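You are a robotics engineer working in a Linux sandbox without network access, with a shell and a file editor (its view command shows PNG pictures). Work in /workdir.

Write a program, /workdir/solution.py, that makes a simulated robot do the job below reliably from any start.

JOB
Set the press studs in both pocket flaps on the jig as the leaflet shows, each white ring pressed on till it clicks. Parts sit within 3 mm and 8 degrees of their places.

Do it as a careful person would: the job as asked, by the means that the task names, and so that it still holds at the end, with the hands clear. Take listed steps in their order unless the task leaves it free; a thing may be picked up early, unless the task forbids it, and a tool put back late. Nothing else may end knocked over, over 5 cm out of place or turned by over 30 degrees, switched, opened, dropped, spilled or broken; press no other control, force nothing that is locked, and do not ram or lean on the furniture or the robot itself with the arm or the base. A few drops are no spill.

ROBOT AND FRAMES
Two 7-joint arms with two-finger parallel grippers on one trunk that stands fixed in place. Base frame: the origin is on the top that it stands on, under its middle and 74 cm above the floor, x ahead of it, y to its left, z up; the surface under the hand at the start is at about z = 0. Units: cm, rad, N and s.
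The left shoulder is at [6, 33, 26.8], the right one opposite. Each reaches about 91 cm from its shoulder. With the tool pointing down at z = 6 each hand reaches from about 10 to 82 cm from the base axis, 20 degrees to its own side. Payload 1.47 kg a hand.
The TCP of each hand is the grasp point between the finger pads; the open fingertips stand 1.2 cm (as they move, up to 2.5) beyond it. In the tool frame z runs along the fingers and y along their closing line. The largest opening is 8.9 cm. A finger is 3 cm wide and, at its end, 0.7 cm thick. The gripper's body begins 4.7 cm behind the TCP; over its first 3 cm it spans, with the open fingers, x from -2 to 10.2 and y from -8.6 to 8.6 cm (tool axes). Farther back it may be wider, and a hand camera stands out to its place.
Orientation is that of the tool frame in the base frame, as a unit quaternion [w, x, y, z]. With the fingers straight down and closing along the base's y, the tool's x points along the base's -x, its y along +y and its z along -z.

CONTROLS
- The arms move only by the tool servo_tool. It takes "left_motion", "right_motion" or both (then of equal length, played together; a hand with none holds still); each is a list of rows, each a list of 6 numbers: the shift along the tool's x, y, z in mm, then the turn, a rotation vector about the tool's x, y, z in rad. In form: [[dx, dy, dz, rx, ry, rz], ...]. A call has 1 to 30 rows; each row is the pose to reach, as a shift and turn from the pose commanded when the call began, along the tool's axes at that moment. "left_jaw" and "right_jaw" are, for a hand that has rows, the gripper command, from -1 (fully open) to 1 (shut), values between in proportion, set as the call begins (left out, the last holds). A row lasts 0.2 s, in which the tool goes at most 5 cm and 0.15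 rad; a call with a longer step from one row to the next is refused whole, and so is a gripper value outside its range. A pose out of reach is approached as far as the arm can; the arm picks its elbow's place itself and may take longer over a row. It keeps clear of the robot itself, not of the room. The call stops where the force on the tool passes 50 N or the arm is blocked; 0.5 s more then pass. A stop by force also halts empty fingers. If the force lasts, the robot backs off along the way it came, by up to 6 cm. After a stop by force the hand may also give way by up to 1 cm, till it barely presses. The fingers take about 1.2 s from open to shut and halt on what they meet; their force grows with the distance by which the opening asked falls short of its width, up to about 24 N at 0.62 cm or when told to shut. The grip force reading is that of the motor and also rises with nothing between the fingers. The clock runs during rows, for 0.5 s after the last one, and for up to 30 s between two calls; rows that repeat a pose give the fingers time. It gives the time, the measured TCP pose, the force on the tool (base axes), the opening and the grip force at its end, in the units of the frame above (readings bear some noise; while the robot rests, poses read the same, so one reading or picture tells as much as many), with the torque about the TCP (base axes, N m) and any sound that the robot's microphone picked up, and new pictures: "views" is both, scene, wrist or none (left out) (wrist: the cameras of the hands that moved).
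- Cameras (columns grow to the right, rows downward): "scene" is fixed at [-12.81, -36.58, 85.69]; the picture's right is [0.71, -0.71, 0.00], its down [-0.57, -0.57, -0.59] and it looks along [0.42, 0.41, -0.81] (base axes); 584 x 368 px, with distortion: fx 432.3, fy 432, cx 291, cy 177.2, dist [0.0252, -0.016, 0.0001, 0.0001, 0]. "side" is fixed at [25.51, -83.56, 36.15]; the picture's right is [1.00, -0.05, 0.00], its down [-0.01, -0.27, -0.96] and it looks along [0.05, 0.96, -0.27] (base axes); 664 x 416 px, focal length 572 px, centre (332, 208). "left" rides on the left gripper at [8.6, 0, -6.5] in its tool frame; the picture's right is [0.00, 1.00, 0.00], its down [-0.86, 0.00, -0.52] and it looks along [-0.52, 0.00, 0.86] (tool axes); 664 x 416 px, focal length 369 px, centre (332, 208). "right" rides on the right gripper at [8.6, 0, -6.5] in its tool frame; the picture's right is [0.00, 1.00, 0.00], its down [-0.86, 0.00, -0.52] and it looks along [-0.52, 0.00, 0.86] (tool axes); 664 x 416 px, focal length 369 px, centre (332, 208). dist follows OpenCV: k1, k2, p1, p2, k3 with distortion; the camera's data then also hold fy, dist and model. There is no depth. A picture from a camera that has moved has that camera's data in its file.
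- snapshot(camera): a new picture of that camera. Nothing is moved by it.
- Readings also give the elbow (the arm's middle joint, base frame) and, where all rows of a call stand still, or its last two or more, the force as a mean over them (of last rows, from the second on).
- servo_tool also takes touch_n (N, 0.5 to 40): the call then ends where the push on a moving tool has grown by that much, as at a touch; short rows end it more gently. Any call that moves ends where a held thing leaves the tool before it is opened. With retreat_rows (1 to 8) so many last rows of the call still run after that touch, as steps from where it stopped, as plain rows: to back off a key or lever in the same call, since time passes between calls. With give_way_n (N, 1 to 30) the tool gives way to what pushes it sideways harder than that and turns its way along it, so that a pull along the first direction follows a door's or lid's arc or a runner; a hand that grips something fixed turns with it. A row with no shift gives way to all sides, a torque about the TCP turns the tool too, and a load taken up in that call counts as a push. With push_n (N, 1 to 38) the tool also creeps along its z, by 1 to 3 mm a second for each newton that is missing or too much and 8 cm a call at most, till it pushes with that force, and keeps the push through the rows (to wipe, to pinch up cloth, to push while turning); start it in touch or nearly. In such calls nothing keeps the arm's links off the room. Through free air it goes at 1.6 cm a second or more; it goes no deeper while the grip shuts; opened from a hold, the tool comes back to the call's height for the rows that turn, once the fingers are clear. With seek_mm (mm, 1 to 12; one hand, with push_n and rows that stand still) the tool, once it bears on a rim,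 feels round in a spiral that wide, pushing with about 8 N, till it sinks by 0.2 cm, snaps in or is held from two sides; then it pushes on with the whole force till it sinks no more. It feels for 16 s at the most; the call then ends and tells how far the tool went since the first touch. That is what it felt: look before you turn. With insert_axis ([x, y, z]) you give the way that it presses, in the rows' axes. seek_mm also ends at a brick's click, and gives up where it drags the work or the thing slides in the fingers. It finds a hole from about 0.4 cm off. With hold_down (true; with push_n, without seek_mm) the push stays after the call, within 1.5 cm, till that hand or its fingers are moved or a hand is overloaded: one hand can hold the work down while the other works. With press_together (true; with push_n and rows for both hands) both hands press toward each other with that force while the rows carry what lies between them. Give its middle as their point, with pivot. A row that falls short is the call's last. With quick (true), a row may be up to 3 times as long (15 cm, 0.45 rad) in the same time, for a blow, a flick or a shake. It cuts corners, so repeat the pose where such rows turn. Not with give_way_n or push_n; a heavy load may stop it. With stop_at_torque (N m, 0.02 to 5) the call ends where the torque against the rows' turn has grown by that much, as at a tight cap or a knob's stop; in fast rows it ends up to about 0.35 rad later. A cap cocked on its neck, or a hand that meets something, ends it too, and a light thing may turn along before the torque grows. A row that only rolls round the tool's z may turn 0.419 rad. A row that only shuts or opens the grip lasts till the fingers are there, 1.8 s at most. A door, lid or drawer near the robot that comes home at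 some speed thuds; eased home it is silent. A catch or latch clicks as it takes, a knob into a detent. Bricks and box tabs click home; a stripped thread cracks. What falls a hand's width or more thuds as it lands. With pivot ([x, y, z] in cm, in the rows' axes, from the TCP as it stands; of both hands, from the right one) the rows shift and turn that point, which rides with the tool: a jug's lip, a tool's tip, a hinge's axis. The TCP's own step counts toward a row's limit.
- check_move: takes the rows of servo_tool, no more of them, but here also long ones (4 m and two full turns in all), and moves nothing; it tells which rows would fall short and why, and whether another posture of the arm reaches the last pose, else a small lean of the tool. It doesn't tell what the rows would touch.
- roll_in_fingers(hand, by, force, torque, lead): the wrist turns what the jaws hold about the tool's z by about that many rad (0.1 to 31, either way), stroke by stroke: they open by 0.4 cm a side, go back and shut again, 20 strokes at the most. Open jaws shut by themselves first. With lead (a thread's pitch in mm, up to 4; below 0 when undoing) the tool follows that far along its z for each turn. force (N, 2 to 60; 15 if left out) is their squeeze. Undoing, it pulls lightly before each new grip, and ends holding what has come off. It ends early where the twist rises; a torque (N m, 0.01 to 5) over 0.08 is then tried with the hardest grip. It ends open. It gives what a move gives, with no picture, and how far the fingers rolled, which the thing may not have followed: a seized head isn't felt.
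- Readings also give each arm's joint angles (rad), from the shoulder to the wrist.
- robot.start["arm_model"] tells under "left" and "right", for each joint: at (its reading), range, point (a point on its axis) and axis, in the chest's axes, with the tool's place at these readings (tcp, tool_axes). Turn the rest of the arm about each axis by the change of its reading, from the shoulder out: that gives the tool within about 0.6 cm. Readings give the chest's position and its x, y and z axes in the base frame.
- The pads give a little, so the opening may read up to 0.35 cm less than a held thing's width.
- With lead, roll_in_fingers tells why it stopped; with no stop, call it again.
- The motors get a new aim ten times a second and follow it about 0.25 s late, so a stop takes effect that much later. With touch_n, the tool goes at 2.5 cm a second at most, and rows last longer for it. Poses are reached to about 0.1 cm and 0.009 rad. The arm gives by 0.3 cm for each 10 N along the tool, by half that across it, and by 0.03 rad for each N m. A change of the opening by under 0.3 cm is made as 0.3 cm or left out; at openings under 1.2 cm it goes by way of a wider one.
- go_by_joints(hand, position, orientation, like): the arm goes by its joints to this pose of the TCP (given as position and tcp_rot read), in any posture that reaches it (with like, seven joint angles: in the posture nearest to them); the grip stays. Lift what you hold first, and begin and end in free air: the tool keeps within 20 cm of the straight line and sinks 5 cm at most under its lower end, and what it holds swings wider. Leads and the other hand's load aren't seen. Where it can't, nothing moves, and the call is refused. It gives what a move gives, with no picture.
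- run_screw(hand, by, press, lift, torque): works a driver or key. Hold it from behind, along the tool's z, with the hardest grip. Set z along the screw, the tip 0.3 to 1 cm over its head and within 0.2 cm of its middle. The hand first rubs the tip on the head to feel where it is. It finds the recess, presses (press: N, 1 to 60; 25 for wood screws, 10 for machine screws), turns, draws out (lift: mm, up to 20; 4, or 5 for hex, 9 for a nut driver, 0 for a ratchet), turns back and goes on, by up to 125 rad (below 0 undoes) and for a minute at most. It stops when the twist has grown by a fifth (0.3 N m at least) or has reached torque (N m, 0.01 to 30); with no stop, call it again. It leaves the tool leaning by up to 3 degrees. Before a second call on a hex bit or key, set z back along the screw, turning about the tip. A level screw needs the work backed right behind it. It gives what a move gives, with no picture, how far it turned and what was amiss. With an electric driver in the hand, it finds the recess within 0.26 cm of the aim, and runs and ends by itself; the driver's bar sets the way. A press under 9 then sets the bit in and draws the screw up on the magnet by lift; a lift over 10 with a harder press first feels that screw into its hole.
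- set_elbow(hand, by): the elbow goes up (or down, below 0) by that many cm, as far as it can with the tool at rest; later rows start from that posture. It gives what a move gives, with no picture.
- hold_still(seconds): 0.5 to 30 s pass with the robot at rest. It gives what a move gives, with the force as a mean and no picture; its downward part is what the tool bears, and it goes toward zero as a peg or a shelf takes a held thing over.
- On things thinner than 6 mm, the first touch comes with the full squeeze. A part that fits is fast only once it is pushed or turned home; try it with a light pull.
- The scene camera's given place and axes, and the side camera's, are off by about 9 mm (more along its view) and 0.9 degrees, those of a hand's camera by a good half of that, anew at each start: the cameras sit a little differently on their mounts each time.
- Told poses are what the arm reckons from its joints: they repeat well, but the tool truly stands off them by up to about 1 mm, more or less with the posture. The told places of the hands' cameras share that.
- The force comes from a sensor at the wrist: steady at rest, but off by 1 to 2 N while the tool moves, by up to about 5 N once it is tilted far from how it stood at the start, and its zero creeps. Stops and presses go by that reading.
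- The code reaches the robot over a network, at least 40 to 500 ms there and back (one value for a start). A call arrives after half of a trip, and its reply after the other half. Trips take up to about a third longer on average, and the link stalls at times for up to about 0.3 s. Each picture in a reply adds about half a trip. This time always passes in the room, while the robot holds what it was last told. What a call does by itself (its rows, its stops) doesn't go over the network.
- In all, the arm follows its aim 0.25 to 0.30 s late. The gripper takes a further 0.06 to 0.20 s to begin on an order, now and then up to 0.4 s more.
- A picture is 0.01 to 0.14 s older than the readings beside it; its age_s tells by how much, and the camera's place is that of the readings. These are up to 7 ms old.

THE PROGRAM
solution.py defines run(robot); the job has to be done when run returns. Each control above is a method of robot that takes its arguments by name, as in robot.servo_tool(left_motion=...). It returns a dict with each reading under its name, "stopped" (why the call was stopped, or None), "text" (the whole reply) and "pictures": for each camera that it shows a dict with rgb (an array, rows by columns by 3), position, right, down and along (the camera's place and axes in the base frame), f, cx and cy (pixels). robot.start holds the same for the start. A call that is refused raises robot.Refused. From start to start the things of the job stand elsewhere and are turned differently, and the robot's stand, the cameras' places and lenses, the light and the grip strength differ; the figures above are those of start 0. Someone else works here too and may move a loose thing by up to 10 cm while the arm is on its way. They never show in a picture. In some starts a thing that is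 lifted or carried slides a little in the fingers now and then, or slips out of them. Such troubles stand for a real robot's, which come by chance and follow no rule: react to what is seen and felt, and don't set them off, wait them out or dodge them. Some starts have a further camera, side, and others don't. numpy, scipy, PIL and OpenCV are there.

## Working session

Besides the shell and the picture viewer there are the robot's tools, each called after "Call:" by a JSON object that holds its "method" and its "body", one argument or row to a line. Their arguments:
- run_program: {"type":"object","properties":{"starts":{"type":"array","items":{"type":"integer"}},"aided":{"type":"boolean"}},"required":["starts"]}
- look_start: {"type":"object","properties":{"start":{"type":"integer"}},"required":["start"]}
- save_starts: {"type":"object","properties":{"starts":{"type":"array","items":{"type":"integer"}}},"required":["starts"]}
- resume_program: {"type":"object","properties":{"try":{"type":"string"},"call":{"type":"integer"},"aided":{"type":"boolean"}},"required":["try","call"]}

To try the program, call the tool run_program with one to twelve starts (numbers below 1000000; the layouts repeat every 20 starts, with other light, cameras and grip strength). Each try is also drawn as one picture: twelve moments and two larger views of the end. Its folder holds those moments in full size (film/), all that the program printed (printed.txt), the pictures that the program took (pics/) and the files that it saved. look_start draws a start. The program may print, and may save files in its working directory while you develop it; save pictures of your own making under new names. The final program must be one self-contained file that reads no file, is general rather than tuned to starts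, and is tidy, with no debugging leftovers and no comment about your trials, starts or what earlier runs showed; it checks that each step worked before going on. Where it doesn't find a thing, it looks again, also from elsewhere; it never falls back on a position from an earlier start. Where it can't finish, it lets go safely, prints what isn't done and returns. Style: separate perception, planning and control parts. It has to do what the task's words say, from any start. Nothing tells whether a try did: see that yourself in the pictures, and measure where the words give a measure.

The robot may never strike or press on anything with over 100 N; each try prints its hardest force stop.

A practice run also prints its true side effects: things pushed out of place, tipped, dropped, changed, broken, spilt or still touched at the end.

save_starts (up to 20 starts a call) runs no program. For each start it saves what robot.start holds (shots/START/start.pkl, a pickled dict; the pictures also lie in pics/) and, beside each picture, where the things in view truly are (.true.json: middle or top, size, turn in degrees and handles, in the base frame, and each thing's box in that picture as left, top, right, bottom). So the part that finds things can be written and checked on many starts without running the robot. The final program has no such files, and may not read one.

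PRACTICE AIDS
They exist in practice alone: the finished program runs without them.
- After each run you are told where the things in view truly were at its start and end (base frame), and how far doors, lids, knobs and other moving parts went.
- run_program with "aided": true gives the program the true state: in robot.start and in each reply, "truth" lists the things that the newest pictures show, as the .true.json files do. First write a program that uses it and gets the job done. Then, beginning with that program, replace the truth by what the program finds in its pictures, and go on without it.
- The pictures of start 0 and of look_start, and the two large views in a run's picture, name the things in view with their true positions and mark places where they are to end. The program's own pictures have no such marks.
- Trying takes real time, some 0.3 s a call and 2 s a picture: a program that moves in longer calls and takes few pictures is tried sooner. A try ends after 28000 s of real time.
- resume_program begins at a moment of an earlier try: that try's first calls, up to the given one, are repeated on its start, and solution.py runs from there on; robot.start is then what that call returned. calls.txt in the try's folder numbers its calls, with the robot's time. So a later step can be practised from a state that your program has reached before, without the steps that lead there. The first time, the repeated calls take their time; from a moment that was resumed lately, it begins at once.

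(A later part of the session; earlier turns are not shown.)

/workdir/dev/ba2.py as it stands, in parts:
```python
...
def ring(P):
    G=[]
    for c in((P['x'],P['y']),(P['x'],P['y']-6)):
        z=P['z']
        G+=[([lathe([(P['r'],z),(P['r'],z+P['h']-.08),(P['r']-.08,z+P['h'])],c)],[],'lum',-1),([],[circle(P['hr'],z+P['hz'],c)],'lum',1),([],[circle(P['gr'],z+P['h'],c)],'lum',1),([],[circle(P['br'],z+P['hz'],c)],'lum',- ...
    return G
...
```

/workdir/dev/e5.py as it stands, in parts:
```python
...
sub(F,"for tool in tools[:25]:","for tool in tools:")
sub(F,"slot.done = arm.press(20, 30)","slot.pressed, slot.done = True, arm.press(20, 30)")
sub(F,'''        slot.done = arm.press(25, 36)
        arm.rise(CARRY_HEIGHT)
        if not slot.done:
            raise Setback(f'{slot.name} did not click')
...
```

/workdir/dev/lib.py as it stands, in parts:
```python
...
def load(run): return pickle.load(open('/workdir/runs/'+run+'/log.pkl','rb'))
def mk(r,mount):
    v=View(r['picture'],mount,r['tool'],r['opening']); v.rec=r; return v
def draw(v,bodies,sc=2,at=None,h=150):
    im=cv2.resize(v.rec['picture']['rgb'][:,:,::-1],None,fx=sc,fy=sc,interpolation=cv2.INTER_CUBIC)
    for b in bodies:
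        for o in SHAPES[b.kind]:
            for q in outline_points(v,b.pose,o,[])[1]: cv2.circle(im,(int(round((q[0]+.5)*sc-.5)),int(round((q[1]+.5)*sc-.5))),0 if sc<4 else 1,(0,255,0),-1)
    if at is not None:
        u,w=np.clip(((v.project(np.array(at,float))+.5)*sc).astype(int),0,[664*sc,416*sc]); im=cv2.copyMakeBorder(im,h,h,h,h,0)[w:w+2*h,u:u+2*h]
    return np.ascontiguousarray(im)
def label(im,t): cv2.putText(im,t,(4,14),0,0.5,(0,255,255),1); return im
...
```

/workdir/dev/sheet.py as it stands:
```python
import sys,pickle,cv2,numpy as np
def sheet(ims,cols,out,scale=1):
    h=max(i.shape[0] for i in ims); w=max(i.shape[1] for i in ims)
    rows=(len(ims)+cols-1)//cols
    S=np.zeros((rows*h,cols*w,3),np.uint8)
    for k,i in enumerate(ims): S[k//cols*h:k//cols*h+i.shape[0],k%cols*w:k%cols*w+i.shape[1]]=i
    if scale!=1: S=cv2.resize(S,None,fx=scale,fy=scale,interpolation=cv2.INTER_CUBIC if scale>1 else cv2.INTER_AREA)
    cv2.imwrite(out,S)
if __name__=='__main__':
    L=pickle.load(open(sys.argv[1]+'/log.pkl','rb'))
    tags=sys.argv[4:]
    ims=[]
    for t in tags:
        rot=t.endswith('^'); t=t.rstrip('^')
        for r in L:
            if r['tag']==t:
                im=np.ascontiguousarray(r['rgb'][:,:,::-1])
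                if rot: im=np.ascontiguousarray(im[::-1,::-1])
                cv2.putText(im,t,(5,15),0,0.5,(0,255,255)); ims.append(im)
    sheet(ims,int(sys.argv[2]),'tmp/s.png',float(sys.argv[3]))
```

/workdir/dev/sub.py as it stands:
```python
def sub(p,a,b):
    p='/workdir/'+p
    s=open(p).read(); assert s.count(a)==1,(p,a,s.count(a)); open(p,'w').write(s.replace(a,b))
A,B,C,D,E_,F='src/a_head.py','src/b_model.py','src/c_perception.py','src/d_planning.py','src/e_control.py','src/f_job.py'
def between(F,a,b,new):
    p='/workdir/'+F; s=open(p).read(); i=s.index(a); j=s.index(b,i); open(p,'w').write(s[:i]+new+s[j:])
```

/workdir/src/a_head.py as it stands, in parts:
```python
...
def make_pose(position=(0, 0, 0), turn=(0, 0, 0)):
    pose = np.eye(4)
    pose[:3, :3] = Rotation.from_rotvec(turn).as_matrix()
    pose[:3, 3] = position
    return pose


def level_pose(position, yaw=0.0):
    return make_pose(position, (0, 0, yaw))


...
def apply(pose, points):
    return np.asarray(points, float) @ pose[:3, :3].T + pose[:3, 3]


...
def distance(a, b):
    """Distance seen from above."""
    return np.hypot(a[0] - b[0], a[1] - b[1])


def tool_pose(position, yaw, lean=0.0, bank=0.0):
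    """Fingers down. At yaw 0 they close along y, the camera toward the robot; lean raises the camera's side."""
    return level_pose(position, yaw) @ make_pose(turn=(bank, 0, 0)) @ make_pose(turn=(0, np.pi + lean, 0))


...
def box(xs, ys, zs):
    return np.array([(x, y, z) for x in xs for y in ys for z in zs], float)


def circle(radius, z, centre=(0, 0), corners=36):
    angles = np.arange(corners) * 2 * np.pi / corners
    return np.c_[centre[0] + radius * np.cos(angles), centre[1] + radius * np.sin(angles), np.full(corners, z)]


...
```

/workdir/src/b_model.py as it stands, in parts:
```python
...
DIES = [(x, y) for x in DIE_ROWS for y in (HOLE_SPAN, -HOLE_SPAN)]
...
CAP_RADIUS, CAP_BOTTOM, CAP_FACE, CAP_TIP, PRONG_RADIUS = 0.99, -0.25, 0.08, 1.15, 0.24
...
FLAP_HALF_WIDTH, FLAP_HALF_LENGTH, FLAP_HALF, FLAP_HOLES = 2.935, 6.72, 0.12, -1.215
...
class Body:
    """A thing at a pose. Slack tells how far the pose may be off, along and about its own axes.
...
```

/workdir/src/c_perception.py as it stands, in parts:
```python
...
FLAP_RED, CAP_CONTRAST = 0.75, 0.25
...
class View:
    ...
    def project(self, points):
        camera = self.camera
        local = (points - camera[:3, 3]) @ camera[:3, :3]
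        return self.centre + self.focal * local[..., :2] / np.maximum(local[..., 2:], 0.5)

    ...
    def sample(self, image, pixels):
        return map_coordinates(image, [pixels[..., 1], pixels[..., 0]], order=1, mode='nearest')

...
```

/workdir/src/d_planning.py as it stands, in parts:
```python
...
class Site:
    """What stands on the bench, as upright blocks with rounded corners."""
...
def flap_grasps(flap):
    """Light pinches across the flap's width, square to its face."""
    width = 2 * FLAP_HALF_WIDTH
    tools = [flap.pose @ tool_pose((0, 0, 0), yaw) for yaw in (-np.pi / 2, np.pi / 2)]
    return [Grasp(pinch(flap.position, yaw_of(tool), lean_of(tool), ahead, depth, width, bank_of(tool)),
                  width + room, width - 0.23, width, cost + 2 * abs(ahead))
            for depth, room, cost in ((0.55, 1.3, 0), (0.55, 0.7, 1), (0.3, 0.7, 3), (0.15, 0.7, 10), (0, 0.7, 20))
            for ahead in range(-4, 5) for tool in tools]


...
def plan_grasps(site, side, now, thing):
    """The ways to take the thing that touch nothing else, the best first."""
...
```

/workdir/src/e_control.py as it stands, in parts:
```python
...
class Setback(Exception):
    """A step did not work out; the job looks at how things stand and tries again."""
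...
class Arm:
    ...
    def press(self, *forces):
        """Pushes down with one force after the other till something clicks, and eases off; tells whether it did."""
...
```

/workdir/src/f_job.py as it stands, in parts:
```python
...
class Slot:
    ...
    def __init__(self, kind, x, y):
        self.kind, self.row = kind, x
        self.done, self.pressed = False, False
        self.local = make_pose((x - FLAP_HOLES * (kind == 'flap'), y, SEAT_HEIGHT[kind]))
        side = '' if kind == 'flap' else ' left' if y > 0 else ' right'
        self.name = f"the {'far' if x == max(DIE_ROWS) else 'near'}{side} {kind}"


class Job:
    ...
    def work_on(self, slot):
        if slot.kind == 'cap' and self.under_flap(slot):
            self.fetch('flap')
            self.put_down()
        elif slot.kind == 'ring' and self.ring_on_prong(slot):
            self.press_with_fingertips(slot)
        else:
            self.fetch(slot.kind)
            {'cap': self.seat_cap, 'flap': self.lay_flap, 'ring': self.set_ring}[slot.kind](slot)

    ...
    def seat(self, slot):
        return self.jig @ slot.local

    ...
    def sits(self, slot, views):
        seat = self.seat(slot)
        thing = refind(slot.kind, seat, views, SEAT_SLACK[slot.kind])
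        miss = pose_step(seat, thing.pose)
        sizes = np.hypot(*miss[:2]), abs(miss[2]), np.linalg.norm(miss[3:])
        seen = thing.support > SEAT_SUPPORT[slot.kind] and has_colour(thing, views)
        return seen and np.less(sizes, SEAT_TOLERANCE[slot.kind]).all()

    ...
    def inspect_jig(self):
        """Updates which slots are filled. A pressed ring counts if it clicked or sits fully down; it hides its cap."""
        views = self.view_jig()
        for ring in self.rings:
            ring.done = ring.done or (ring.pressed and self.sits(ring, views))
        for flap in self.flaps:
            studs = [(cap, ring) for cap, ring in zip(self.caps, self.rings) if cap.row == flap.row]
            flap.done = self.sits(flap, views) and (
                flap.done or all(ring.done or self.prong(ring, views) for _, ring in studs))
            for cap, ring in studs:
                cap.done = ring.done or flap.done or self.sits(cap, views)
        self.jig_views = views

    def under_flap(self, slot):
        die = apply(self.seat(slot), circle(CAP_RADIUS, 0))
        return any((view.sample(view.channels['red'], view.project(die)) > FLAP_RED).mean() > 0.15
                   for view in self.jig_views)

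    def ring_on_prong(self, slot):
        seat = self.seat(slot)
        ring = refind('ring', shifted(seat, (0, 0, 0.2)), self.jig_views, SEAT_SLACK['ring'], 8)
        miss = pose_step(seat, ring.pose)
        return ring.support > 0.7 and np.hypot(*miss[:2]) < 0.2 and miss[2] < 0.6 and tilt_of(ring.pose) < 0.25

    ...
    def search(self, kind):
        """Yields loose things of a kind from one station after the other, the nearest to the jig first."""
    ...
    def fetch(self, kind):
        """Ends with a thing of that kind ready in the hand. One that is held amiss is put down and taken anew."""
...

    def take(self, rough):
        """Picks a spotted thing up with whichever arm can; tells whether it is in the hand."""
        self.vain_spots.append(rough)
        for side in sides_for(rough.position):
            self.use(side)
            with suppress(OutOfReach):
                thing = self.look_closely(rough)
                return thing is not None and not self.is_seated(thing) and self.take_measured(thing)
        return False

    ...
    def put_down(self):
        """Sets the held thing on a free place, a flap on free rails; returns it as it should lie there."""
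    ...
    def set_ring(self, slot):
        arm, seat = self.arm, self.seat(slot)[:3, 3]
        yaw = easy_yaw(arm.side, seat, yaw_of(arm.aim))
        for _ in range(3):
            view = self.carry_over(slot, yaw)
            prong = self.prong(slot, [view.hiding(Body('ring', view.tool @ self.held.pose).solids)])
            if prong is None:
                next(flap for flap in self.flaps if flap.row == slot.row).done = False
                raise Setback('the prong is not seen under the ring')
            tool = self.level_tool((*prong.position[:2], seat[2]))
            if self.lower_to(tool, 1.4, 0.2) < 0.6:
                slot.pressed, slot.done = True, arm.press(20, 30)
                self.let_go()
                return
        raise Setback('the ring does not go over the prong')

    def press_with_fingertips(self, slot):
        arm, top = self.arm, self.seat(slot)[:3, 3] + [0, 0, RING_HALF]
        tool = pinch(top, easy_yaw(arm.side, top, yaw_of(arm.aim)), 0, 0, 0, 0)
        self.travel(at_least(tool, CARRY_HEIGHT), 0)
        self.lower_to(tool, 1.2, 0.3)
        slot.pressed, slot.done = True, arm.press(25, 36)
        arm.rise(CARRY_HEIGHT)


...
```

```bash
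cd /workdir; for d in runs/041_*; do grep -c "snap" $d/trace.txt; done | tr '\n' ' '; echo; awk '/work_on the far right ring/{f=1} f' runs/041_start149/trace.txt | grep -E "work_on|state|lower_to|  -> -?[0-9]|servo_tool|refind.*<ring|grip|truth" | cut -c1-170 | sed 's/  */ /g; s/ el \[[^]]*\]//' | head -40
```

```text
4 4 4 0 3 4 
280 430 work_on the far right ring
280 430 refind [v70 v71] <ring [ 34. -12.91 4.29] yaw 0 tilt 1.1 sup 0.13> step [-0.36 -0.19 -0.19 -0.01 0.02 0. ]
292 445 truth [('ring', [25.7, -25.0, 1.9], 0, array([0.09, 0.03, 7.15]))]
292 445 refind [v75] <ring [ 25.65 -25.05 1.83] yaw -0 tilt 0.0 sup 0.92> step [-0.02 -0.04 -0. 0. 0. 0. ]
294 450 servo_tool right [25.65, -25.06, 4.12] F [0.2, -0.1, -0.1] w 1.89 28.1 None 
295 452 grip [-0. 0. 2.29] axis [ 0. 0. -1.]
297 454 truth [('ring', [34.4, -12.6, 6.9], 0, array([0.05, 0.06, 2.04]))]
297 454 refind [v76] <ring [ 34.36 -12.71 6.87] yaw -80 tilt 2.0 sup 0.70> step [ 0.04 -0. 0.22 0. 0.03 -0. ]
297 454 grip [-0.04 -0. 2.07] axis [-0.03 -0. -1. ]
297 454 lower_to [ 34.29 -12.65 6.35] y-80 l-0 1.40 0.20
299 460 servo_tool right [34.31, -12.67, 6.43] F [0.1, -0.1, 0.6] w 1.85 27.5 stopped in row 17 (right hand): the force on the tool changed by
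299 460 -> 0.08
300 461 servo_tool right [34.42, -12.58, 6.41] F [-5.8, -6.0, 22.1] w 1.85 27.8 None 
301 462 servo_tool right [34.44, -12.56, 6.4] F [-9.3, -8.3, 30.5] w 1.85 27.8 None 
303 465 servo_tool right [34.31, -12.72, 6.41] F [-0.5, -0.5, 2.6] w 2.77 0.0 None 
309 472 refind [v77 v78] <ring [ 34.44 -12.7 4.4 ] yaw 0 tilt 1.1 sup 0.97> step [0.06 0. 0.12 0.01 0.01 0. ]
309 472 state ccccffrr-- jig [31.17 -9.51 0. ] y0 l0 mount [-0.16 -0.16 0.66 0.48 -0.41 -1.43]
309 472 work_on the near left ring
309 472 refind [v77 v78] <ring [25.86 -6.43 4.6 ] yaw 0 tilt 0.3 sup 0.10> step [-0.1 -0.11 0.12 0.01 0. 0. ]
321 488 truth [('ring', [31.7, -31.0, 1.9], 0, array([ 0.04, -0.01, 7.09]))]
321 488 refind [v82] <ring [ 31.66 -31.03 1.81] yaw -0 tilt 0.0 sup 0.98> step [-0.01 0.02 -0. 0. 0. 0. ]
323 493 servo_tool right [31.65, -31.03, 4.14] F [0.0, 0.1, -0.3] w 1.89 27.9 None 
324 495 grip [0. 0. 2.33] axis [ 0. 0. -1.]
326 499 servo_tool right [27.2, -8.02, 8.94] F [0.2, 0.1, -0.2] w 0.0 0.0 DROP ring 
326 499 !! work_on Setback('DROP ring')
327 500 servo_tool right [27.22, -8.04, 8.94] F [0.1, 0.1, -0.3] w 2.89 0.0 None 
332 508 state ccccffrr-- jig [31.18 -9.5 0. ] y0 l0 mount [-0.16 -0.16 0.66 0.48 -0.41 -1.43]
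332 508 work_on the near left ring
332 508 refind [v83 v84] <ring [25.9 -6.36 4.33] yaw 0 tilt 0.8 sup 0.06> step [-0.07 -0.05 -0.15 0.01 -0.01 0. ]
344 523 truth [('ring', [25.7, -31.0, 1.9], 0, array([0.05, 0.01, 7.1 ]))]
344 523 refind [v88] <ring [ 25.67 -31.02 1.85] yaw -0 tilt 0.0 sup 0.99> step [-0.01 -0.02 -0. 0. 0. 0. ]
346 528 servo_tool right [25.65, -31.05, 4.21] F [0.2, 0.0, -0.4] w 1.89 28.2 None 
347 530 grip [0.05 0. 2.36] axis [ 0. 0. -1.]
349 534 truth [('ring', [26.0, -6.3, 6.7], 0, array([0.1 , 0.05, 2.3 ]))]
349 534 refind [v89] <ring [25.95 -6.3 6.72] yaw -110 tilt 1.9 sup 0.57> step [-0.03 0. 0.08 0. -0.03 -0. ]
349 534 grip [0.08 0. 2.28] axis [ 0.03 -0. -1. ]
349 534 lower_to [25.96 -6.39 6.56] y-110 l-0 1.40 0.20
351 539 servo_tool right [25.94, -6.33, 6.74] F [0.1, 0.0, 0.8] w 1.89 28.3 stopped in row 15 (right hand): the force on the tool changed by
351 539 -> 0.18
352 540 servo_tool right [26.03, -6.2, 6.43] F [-2.6, -3.7, 16.9] w 1.85 28.0 None snap
```

```bash
cd /workdir; awk '/work_on the near flap/{f=1} f' runs/041_start148/trace.txt | grep -E "work_on|state|put_down|!! pick|!! carry|pick <|look_closely|-> <|lower_to|  -> -?[0-9]|refind.*<(flap|prong)" | cut -c1-135 | sed 's/  */ /g; s/ el \[[^]]*\]//' | head -90
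```

```text
207 382 work_on the near flap
210 386 look_closely <flap [ 37.19 -28.47 2.4 ] yaw -6 tilt 0.0 sup 0.78>
216 396 -> <flap [ 37.19 -28.46 2.48] yaw -3 tilt 0.6 sup 0.94>
217 396 pick <flap [ 37.19 -28.46 2.48] yaw -3 tilt 0.6 sup 0.94> <grasp [ 37.2 -28.46 4.04] y-93 l0 open 7.2 cost 0.0>
219 398 refind [v55] <flap [ 37.18 -28.46 2.48] yaw -3 tilt 0.6 sup 0.96> step [-0.01 -0. 0. -0. -0. 0. ]
224 411 !! carry_over Setback('DROP flap')
224 411 !! work_on Setback('DROP flap')
230 419 state cccc------ jig [26.15 -9.49 0. ] y-0 l0 mount [-0.13 -0.12 0.29 0.06 -0.79 0.24]
230 419 work_on the near flap
233 423 look_closely <flap [ 23.74 -11.19 2.42] yaw -0 tilt 0.0 sup 0.84>
239 432 -> <flap [ 24.55 -10.98 4.14] yaw -1 tilt 7.4 sup 0.86>
240 432 pick <flap [ 24.55 -10.98 4.14] yaw -1 tilt 7.4 sup 0.86> <grasp [24.29 -9.96 6.23] y-90 l-0 open 6.6 cost 22.0>
242 436 refind [v61] <flap [ 24.52 -11. 4.13] yaw -1 tilt 7.4 sup 0.87> step [-0.03 -0.03 -0.01 0. 0. 0. ]
244 441 !! pick Setback('the flap is not in the fingers')
244 441 !! work_on Setback('the flap is not in the fingers')
251 452 state cccc------ jig [26.17 -9.5 0. ] y-0 l0 mount [-0.13 -0.12 0.29 0.06 -0.79 0.24]
251 452 work_on the near flap
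254 455 look_closely <flap [37.23 9.61 2.4 ] yaw -0 tilt 0.0 sup 0.80>
260 464 -> <flap [37.19 9.52 2.43] yaw 3 tilt 0.2 sup 0.94>
261 464 pick <flap [37.19 9.52 2.43] yaw 3 tilt 0.2 sup 0.94> <grasp [37.2 9.52 3.99] y-87 l-0 open 7.2 cost 0.0>
263 468 refind [v67] <flap [37.17 9.49 2.45] yaw 3 tilt 0.2 sup 0.94> step [-0.03 -0.03 0.02 -0. -0. 0. ]
268 480 refind [v68] <flap [22.15 -9.49 7.38] yaw -0 tilt 1.3 sup 0.73> step [-0.02 -0.03 0.04 -0. 0.02 -0. ]
268 480 lower_to [22.16 -9.46 5.3 ] y-90 l0 1.60 0.10
270 484 -> 1.14
278 496 refind [v69 v70] <flap [22.22 -9.45 4.08] yaw 0 tilt 6.6 sup 0.63> step [ 0.03 0.06 0.34 0.01 -0.12 0.01]
278 496 state cc-------- jig [26.18 -9.51 0. ] y-0 l0 mount [-0.13 -0.12 0.29 0.06 -0.79 0.24]
278 496 work_on the near left cap
281 500 look_closely <flap [ 22.61 -10.12 2.42] yaw 12 tilt 0.0 sup 1.00>
293 518 -> <flap [22.15 -9.43 4.1 ] yaw 0 tilt 9.5 sup 0.67>
294 518 pick <flap [22.15 -9.43 4.1 ] yaw 0 tilt 9.5 sup 0.67> <grasp [21.89 -9.43 5.64] y-90 l-0 open 7.2 cost 0.0>
296 524 refind [v76] <flap [22.14 -9.41 4.1 ] yaw 0 tilt 9.5 sup 0.61> step [-0.01 0.02 0. 0. 0. -0. ]
299 531 !! pick Setback('stopped in row 5 (right hand): the held thing left the tool; the commanded pose is now the measured one'
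299 531 !! work_on Setback('stopped in row 5 (right hand): the held thing left the tool; the commanded pose is now the measured one'
305 540 refind [v77 v78] <flap [22.18 -9.45 4.08] yaw -0 tilt 6.7 sup 0.58> step [-0. 0.03 0.34 0.01 -0.12 -0. ]
305 540 state cc-------- jig [26.16 -9.49 0. ] y-0 l0 mount [-0.13 -0.12 0.29 0.06 -0.79 0.24]
305 540 work_on the near left cap
308 543 look_closely <flap [ 22.72 -10.49 2.42] yaw 12 tilt 0.0 sup 0.99>
320 562 -> <flap [22.12 -9.45 4.1 ] yaw -0 tilt 9.4 sup 0.65>
321 562 pick <flap [22.12 -9.45 4.1 ] yaw -0 tilt 9.4 sup 0.65> <grasp [21.87 -9.45 5.64] y-90 l0 open 7.2 cost 0.0>
323 568 refind [v84] <flap [22.12 -9.46 4.11] yaw -0 tilt 9.4 sup 0.64> step [-0. -0.01 0.01 0. 0. 0. ]
326 576 put_down 
328 579 !! put_down Setback('stopped in row 7 (right hand): the held thing left the tool; the commanded pose is now the measured on
328 579 !! work_on Setback('stopped in row 7 (right hand): the held thing left the tool; the commanded pose is now the measured one'
334 588 state -ccc------ jig [26.17 -9.5 0. ] y-0 l0 mount [-0.13 -0.12 0.29 0.06 -0.79 0.24]
334 588 work_on the far left cap
337 591 look_closely <flap [28.19 -1.02 2.4 ] yaw -0 tilt 0.0 sup 0.71>
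349 610 -> <flap [28.38 -0.79 3.32] yaw 3 tilt 18.8 sup 0.82>
350 610 pick <flap [28.38 -0.79 3.32] yaw 3 tilt 18.8 sup 0.82> <grasp [28.51 1.58 4.23] y-90 l-17 open 7.2 cost 4.0>
352 615 refind [v92] <flap [28.36 -0.78 3.32] yaw 3 tilt 18.8 sup 0.87> step [-0.02 0. 0. -0. -0. -0. ]
355 624 put_down 
361 636 -> <flap [37.19 9.49 1.02] yaw -0 tilt 0.0 sup 0.00>
361 636 look_closely <flap [37.19 9.49 1.02] yaw -0 tilt 0.0 sup 0.00>
367 642 -> <flap [37.18 9.5 2.44] yaw 0 tilt 0.5 sup 0.92>
368 642 pick <flap [37.18 9.5 2.44] yaw 0 tilt 0.5 sup 0.92> <grasp [37.19 9.5 4. ] y-90 l-0 open 7.2 cost 0.0>
370 646 refind [v95] <flap [37.2 9.47 2.44] yaw 0 tilt 0.5 sup 0.94> step [ 0.02 -0.03 0. -0. 0. 0. ]
373 655 put_down 
379 665 -> <flap [37.19 9.49 1.02] yaw -0 tilt 0.0 sup 0.00>
384 673 state cccc------ jig [26.17 -9.49 0. ] y-0 l0 mount [-0.13 -0.12 0.29 0.06 -0.79 0.24]
384 673 work_on the near flap
387 677 look_closely <flap [37.19 9.46 2.4 ] yaw -0 tilt 0.0 sup 0.84>
393 686 -> <flap [37.21 9.48 2.42] yaw -0 tilt 0.5 sup 0.95>
394 686 pick <flap [37.21 9.48 2.42] yaw -0 tilt 0.5 sup 0.95> <grasp [37.23 9.48 3.99] y-90 l-0 open 7.2 cost 0.0>
396 690 refind [v101] <flap [37.21 9.48 2.43] yaw -0 tilt 0.5 sup 0.95> step [-0.01 0. 0.01 -0. 0. -0. ]
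401 702 refind [v102] <flap [22.14 -9.44 7.24] yaw -0 tilt 0.5 sup 0.75> step [ 0.02 0.01 -0.02 -0. -0. 0. ]
401 702 lower_to [22.18 -9.51 5.4 ] y-90 l0 1.60 0.10
403 706 -> 1.14
410 716 refind [v103 v104] <flap [22.21 -9.5 4.1 ] yaw -0 tilt 5.0 sup 0.64> step [ 0.03 0.01 0.36 0. -0.09 -0. ]
410 716 state cc-------- jig [26.16 -9.51 0. ] y-0 l0 mount [-0.13 -0.12 0.29 0.06 -0.79 0.24]
410 716 work_on the near left cap
413 720 look_closely <flap [ 22.69 -10.65 2.42] yaw 12 tilt 0.0 sup 0.99>
425 739 -> <flap [22.13 -9.47 3.84] yaw -0 tilt 4.9 sup 0.63>
426 739 pick <flap [22.13 -9.47 3.84] yaw -0 tilt 4.9 sup 0.63> <grasp [22.26 -9.48 5.4 ] y-90 l1 open 7.2 cost 0.0>
428 745 refind [v110] <flap [22.23 -9.53 3.83] yaw -0 tilt 4.9 sup 0.40> step [ 0.1 -0.06 -0. 0. 0. -0. ]
429 749 !! pick Setback('the fingers met something beside the flap')
429 749 !! work_on Setback('the fingers met something beside the flap')
435 758 refind [v111 v112] <flap [22.38 -9.61 3.84] yaw -0 tilt 1.1 sup 0.43> step [ 0.23 -0.1 0.1 -0.02 -0.01 -0.01]
435 758 state cc-------- jig [26.14 -9.5 0. ] y-0 l0 mount [-0.13 -0.12 0.29 0.06 -0.79 0.24]
435 758 work_on the near left cap
447 778 look_closely <flap [21.75 -4.13 2.42] yaw -138 tilt 0.0 sup 0.30>
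459 798 -> <flap [22.67 -9.41 4.65] yaw -0 tilt 2.4 sup 0.68>
460 798 pick <flap [22.67 -9.41 4.65] yaw -0 tilt 2.4 sup 0.68> <grasp [22.73 -9.41 6.21] y-90 l0 open 7.2 cost 0.0>
462 802 refind [v121] <flap [22.67 -9.42 4.66] yaw -0 tilt 2.4 sup 0.62> step [ 0. -0.02 0.01 0. 0. 0. ]
465 810 put_down 
471 822 -> <flap [37.15 9.49 1.02] yaw -0 tilt 0.0 sup 0.00>
476 830 refind [v122 v123] <flap [22.24 -9.59 3.73] yaw -0 tilt 1.2 sup 0.42> step [ 0.11 -0.1 -0.01 0.01 0.02 -0. ]
476 830 refind [v122 v123] <prong [21.16 -6.27 3.55] yaw -0 tilt 0.0 sup 0.47> step [ 0.24 0.01 0. 0. 0. -0. ]
476 830 state cc-------- jig [26.12 -9.49 0. ] y-0 l0 mount [-0.13 -0.12 0.29 0.06 -0.79 0.24]
476 830 work_on the near left cap
488 850 look_closely <flap [21.66 -4.29 2.42] yaw -138 tilt 0.0 sup 0.28>
500 868 -> <flap [22.52 -9.41 4.7 ] yaw -1 tilt 2.0 sup 0.64>
```

```bash
cd /workdir/dev; python - <<'E'
from sub import *
sub(F,'''        if slot.kind == 'cap' and self.under_flap(slot):
            self.fetch('flap')
            self.put_down()
''','''        if slot.kind != 'ring' and self.under_flap(slot):
            self.clear_jig()
''')
between(F,'    def under_flap(self, slot):','    def ring_on_prong(','''    def under_flap(self, slot):
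        """Whether a flap lies over any part of a cap's or a flap's place."""
        patch = (circle(CAP_RADIUS, 0) if slot.kind == 'cap'
                 else box(np.linspace(-1, 1, 7) * FLAP_HALF_WIDTH, np.linspace(-1, 1, 15) * FLAP_HALF_LENGTH, (0,)))
        points = apply(self.seat(slot), patch)
        return any((view.sample(view.channels['red'], view.project(points)) > FLAP_RED).mean() > 0.06
                   for view in self.jig_views)

''')
sub(F,'''    def take(self, rough):''','''    def clear_jig(self):
        """Takes a flap that lies amiss on the jig back to the rails."""
        for rough in self.search('flap'):
            if distance(rough.position, self.jig[:3, 3]) < 18 and self.take(rough):
                self.put_down()
                return
        raise Setback('a flap could not be lifted off the jig')

    def take(self, rough):''')
sub(F,'''                slot.pressed, slot.done = True, arm.press(20, 30)
''','''                slot.done = arm.press(20, 30)
''')
sub(F,'''        slot.pressed, slot.done = True, arm.press(25, 36)
''','''        slot.done = arm.press(25, 36)
        slot.hard_presses += 1
''')
sub(F,'''        self.done, self.pressed = False, False
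''','''        self.done, self.hard_presses = False, 0
''')
sub(F,'''        """Updates which slots are filled. A pressed ring counts if it clicked or sits fully down; it hides its cap."""
''','''        """Updates which slots are filled. A ring counts if it clicked, or sits fully down after two hard presses."""
''')
sub(F,"(ring.pressed and self.sits(ring, views))","(ring.hard_presses >= 2 and self.sits(ring, views))")
sub(D,"for ahead in range(-4, 5) for tool in tools]","for ahead in np.arange(-4, 4.1, 0.25) for tool in tools]")
E
cat > t39.py <<'E'
from lib import *
jig=level_pose((26.17,-9.5,0)); caps=[Body('cap',jig@make_pose((x,y,3.55))) for x,y in DIES]
site=Site(jig,caps); now=tool_pose((26,-9,12),-1.57)
f=Body('flap',level_pose((24.55,-10.98,4.14),-0.02)@make_pose(turn=(0,np.radians(7.4),0)))
for sgn in (1,-1):
    f=Body('flap',level_pose((24.55,-10.98,4.14),-0.02)@make_pose(turn=(0,sgn*np.radians(7.4),0)))
    t=time.time(); G=plan_grasps(site,'right',now,f); print(time.time()-t,[(g.tool[:3,3].round(2).tolist(),round(g.cost,1)) for g in G[:4]])
L=load('041_start148')['views']; ims=[label(draw(mk(L[i],L[i]['mount']),[Body(k,p) for k,p,s in L[i].get('bodies',[]) if k=='flap'][:1]*(i==61),1),'v%d'%i) for i in (57,59,60,61)]
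cv2.imwrite('/workdir/tmp/s.png',np.vstack([np.hstack(ims[k:k+2]) for k in range(0,len(ims),2)]))
print(L[61]['bodies'][0][1])
E
python t39.py; sed -n '/^24[2-4] /p' ../runs/041_start148/trace.txt | cut -c1-200 | head -8
```

```text
0.31098437309265137 [([24.78, -9.48, 5.69], np.float64(3.0)), ([24.78, -9.73, 5.69], np.float64(3.5)), ([24.78, -9.48, 5.69], np.float64(4.0)), ([24.79, -9.23, 5.69], np.float64(4.5))]
0.3105435371398926 [([24.38, -9.48, 5.69], np.float64(3.0)), ([24.37, -9.73, 5.69], np.float64(2.5)), ([24.38, -9.48, 5.69], np.float64(4.0)), ([24.37, -9.73, 5.69], np.float64(3.5))]
[[  0.992   0.009  -0.128  24.522]
 [ -0.009   1.      0.006 -11.001]
 [  0.128  -0.005   0.992   4.129]
 [  0.      0.      0.      1.   ]]
242   436     truth [('flap', [24.6, -11.0, 4.2], 8, array([-1.  , -0.54,  6.95]))]
242   436     refind [v61] <flap [ 24.52 -11.     4.13] yaw -1 tilt 7.4 sup 0.87> step [-0.03 -0.03 -0.01  0.    0.    0.  ]
244   441     servo_tool right [24.18, -9.97, 6.36] F [-5.3, -2.8, 8.0] w 5.31 8.3 el [3.59, -35.69, 56.3]  None 
244   441     !! pick Setback('the flap is not in the fingers')
244   441    !! take Setback('the flap is not in the fingers')
244   441   !! fetch Setback('the flap is not in the fingers')
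244   441  !! work_on Setback('the flap is not in the fingers')
244   441 let_go 
```

View /workdir/tmp/s.png

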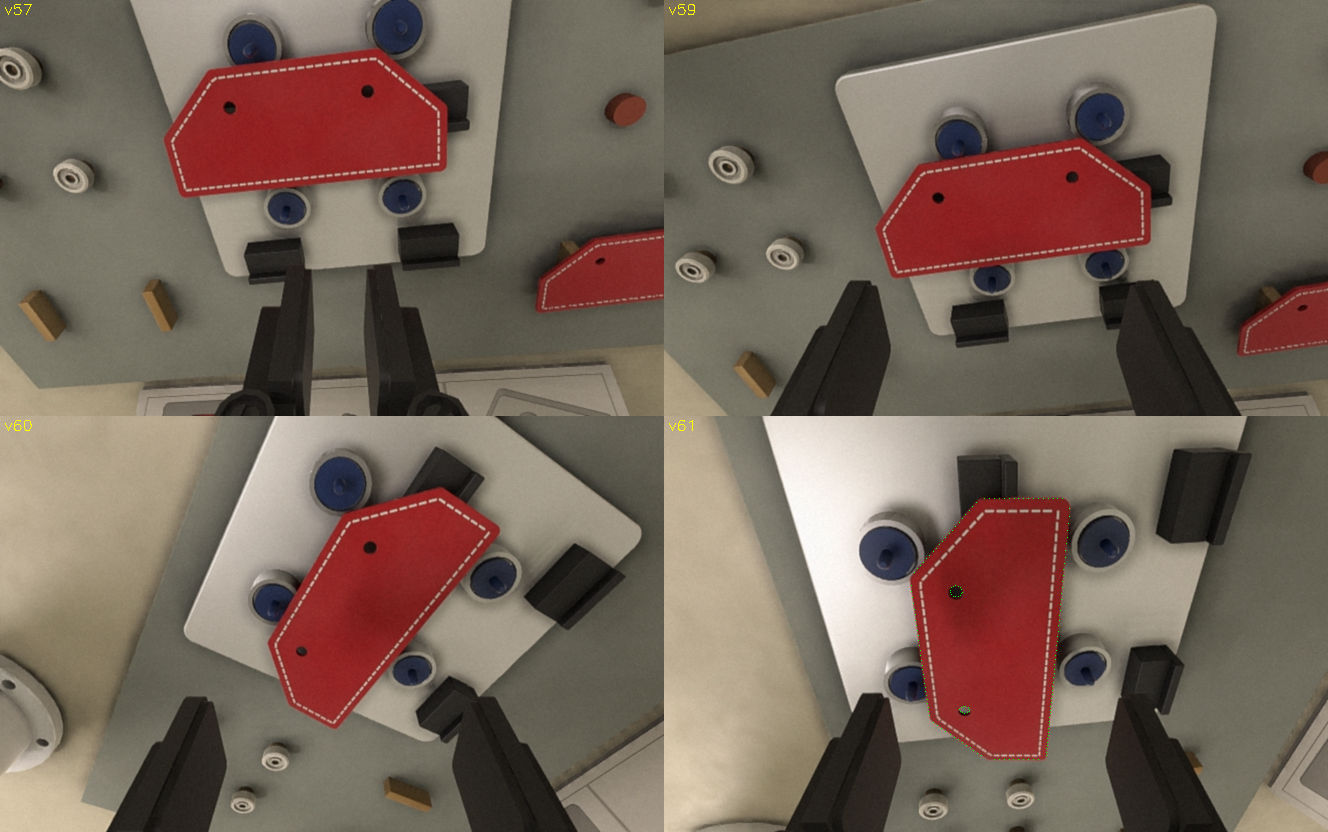

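```bash
cd /workdir; ls; wc -l src/*.py; cat dev/build.sh; ls runs | tail -20
```

```text
bak
dev
pics
runs
shots
solution.py
src
start0
tmp
   94 src/a_head.py
   89 src/b_model.py
  375 src/c_perception.py
  377 src/d_planning.py
  137 src/e_control.py
  501 src/f_job.py
 1573 total
#!/bin/bash
# build.sh final | build.sh [caps flaps rings [seed]]  (numbers of injected drops)
cd /workdir; cat src/[a-f]_*.py > solution.py
[ "$1" != final ] && { cat dev/dbg.py; echo "_DROPS = dict(cap=${1:-0}, flap=${2:-0}, ring=${3:-0}); _SEED = ${4:-0}"; } >> solution.py
python3 -B -c "import solution" && wc -l solution.py
039_start131
039_start132
040_start133
040_start134
040_start135
040_start136
040_start137
040_start138
040_start139
040_start140
040_start141
040_start142
040_start143
040_start144
041_start145
041_start146
041_start147
041_start148
041_start149
041_start150
```

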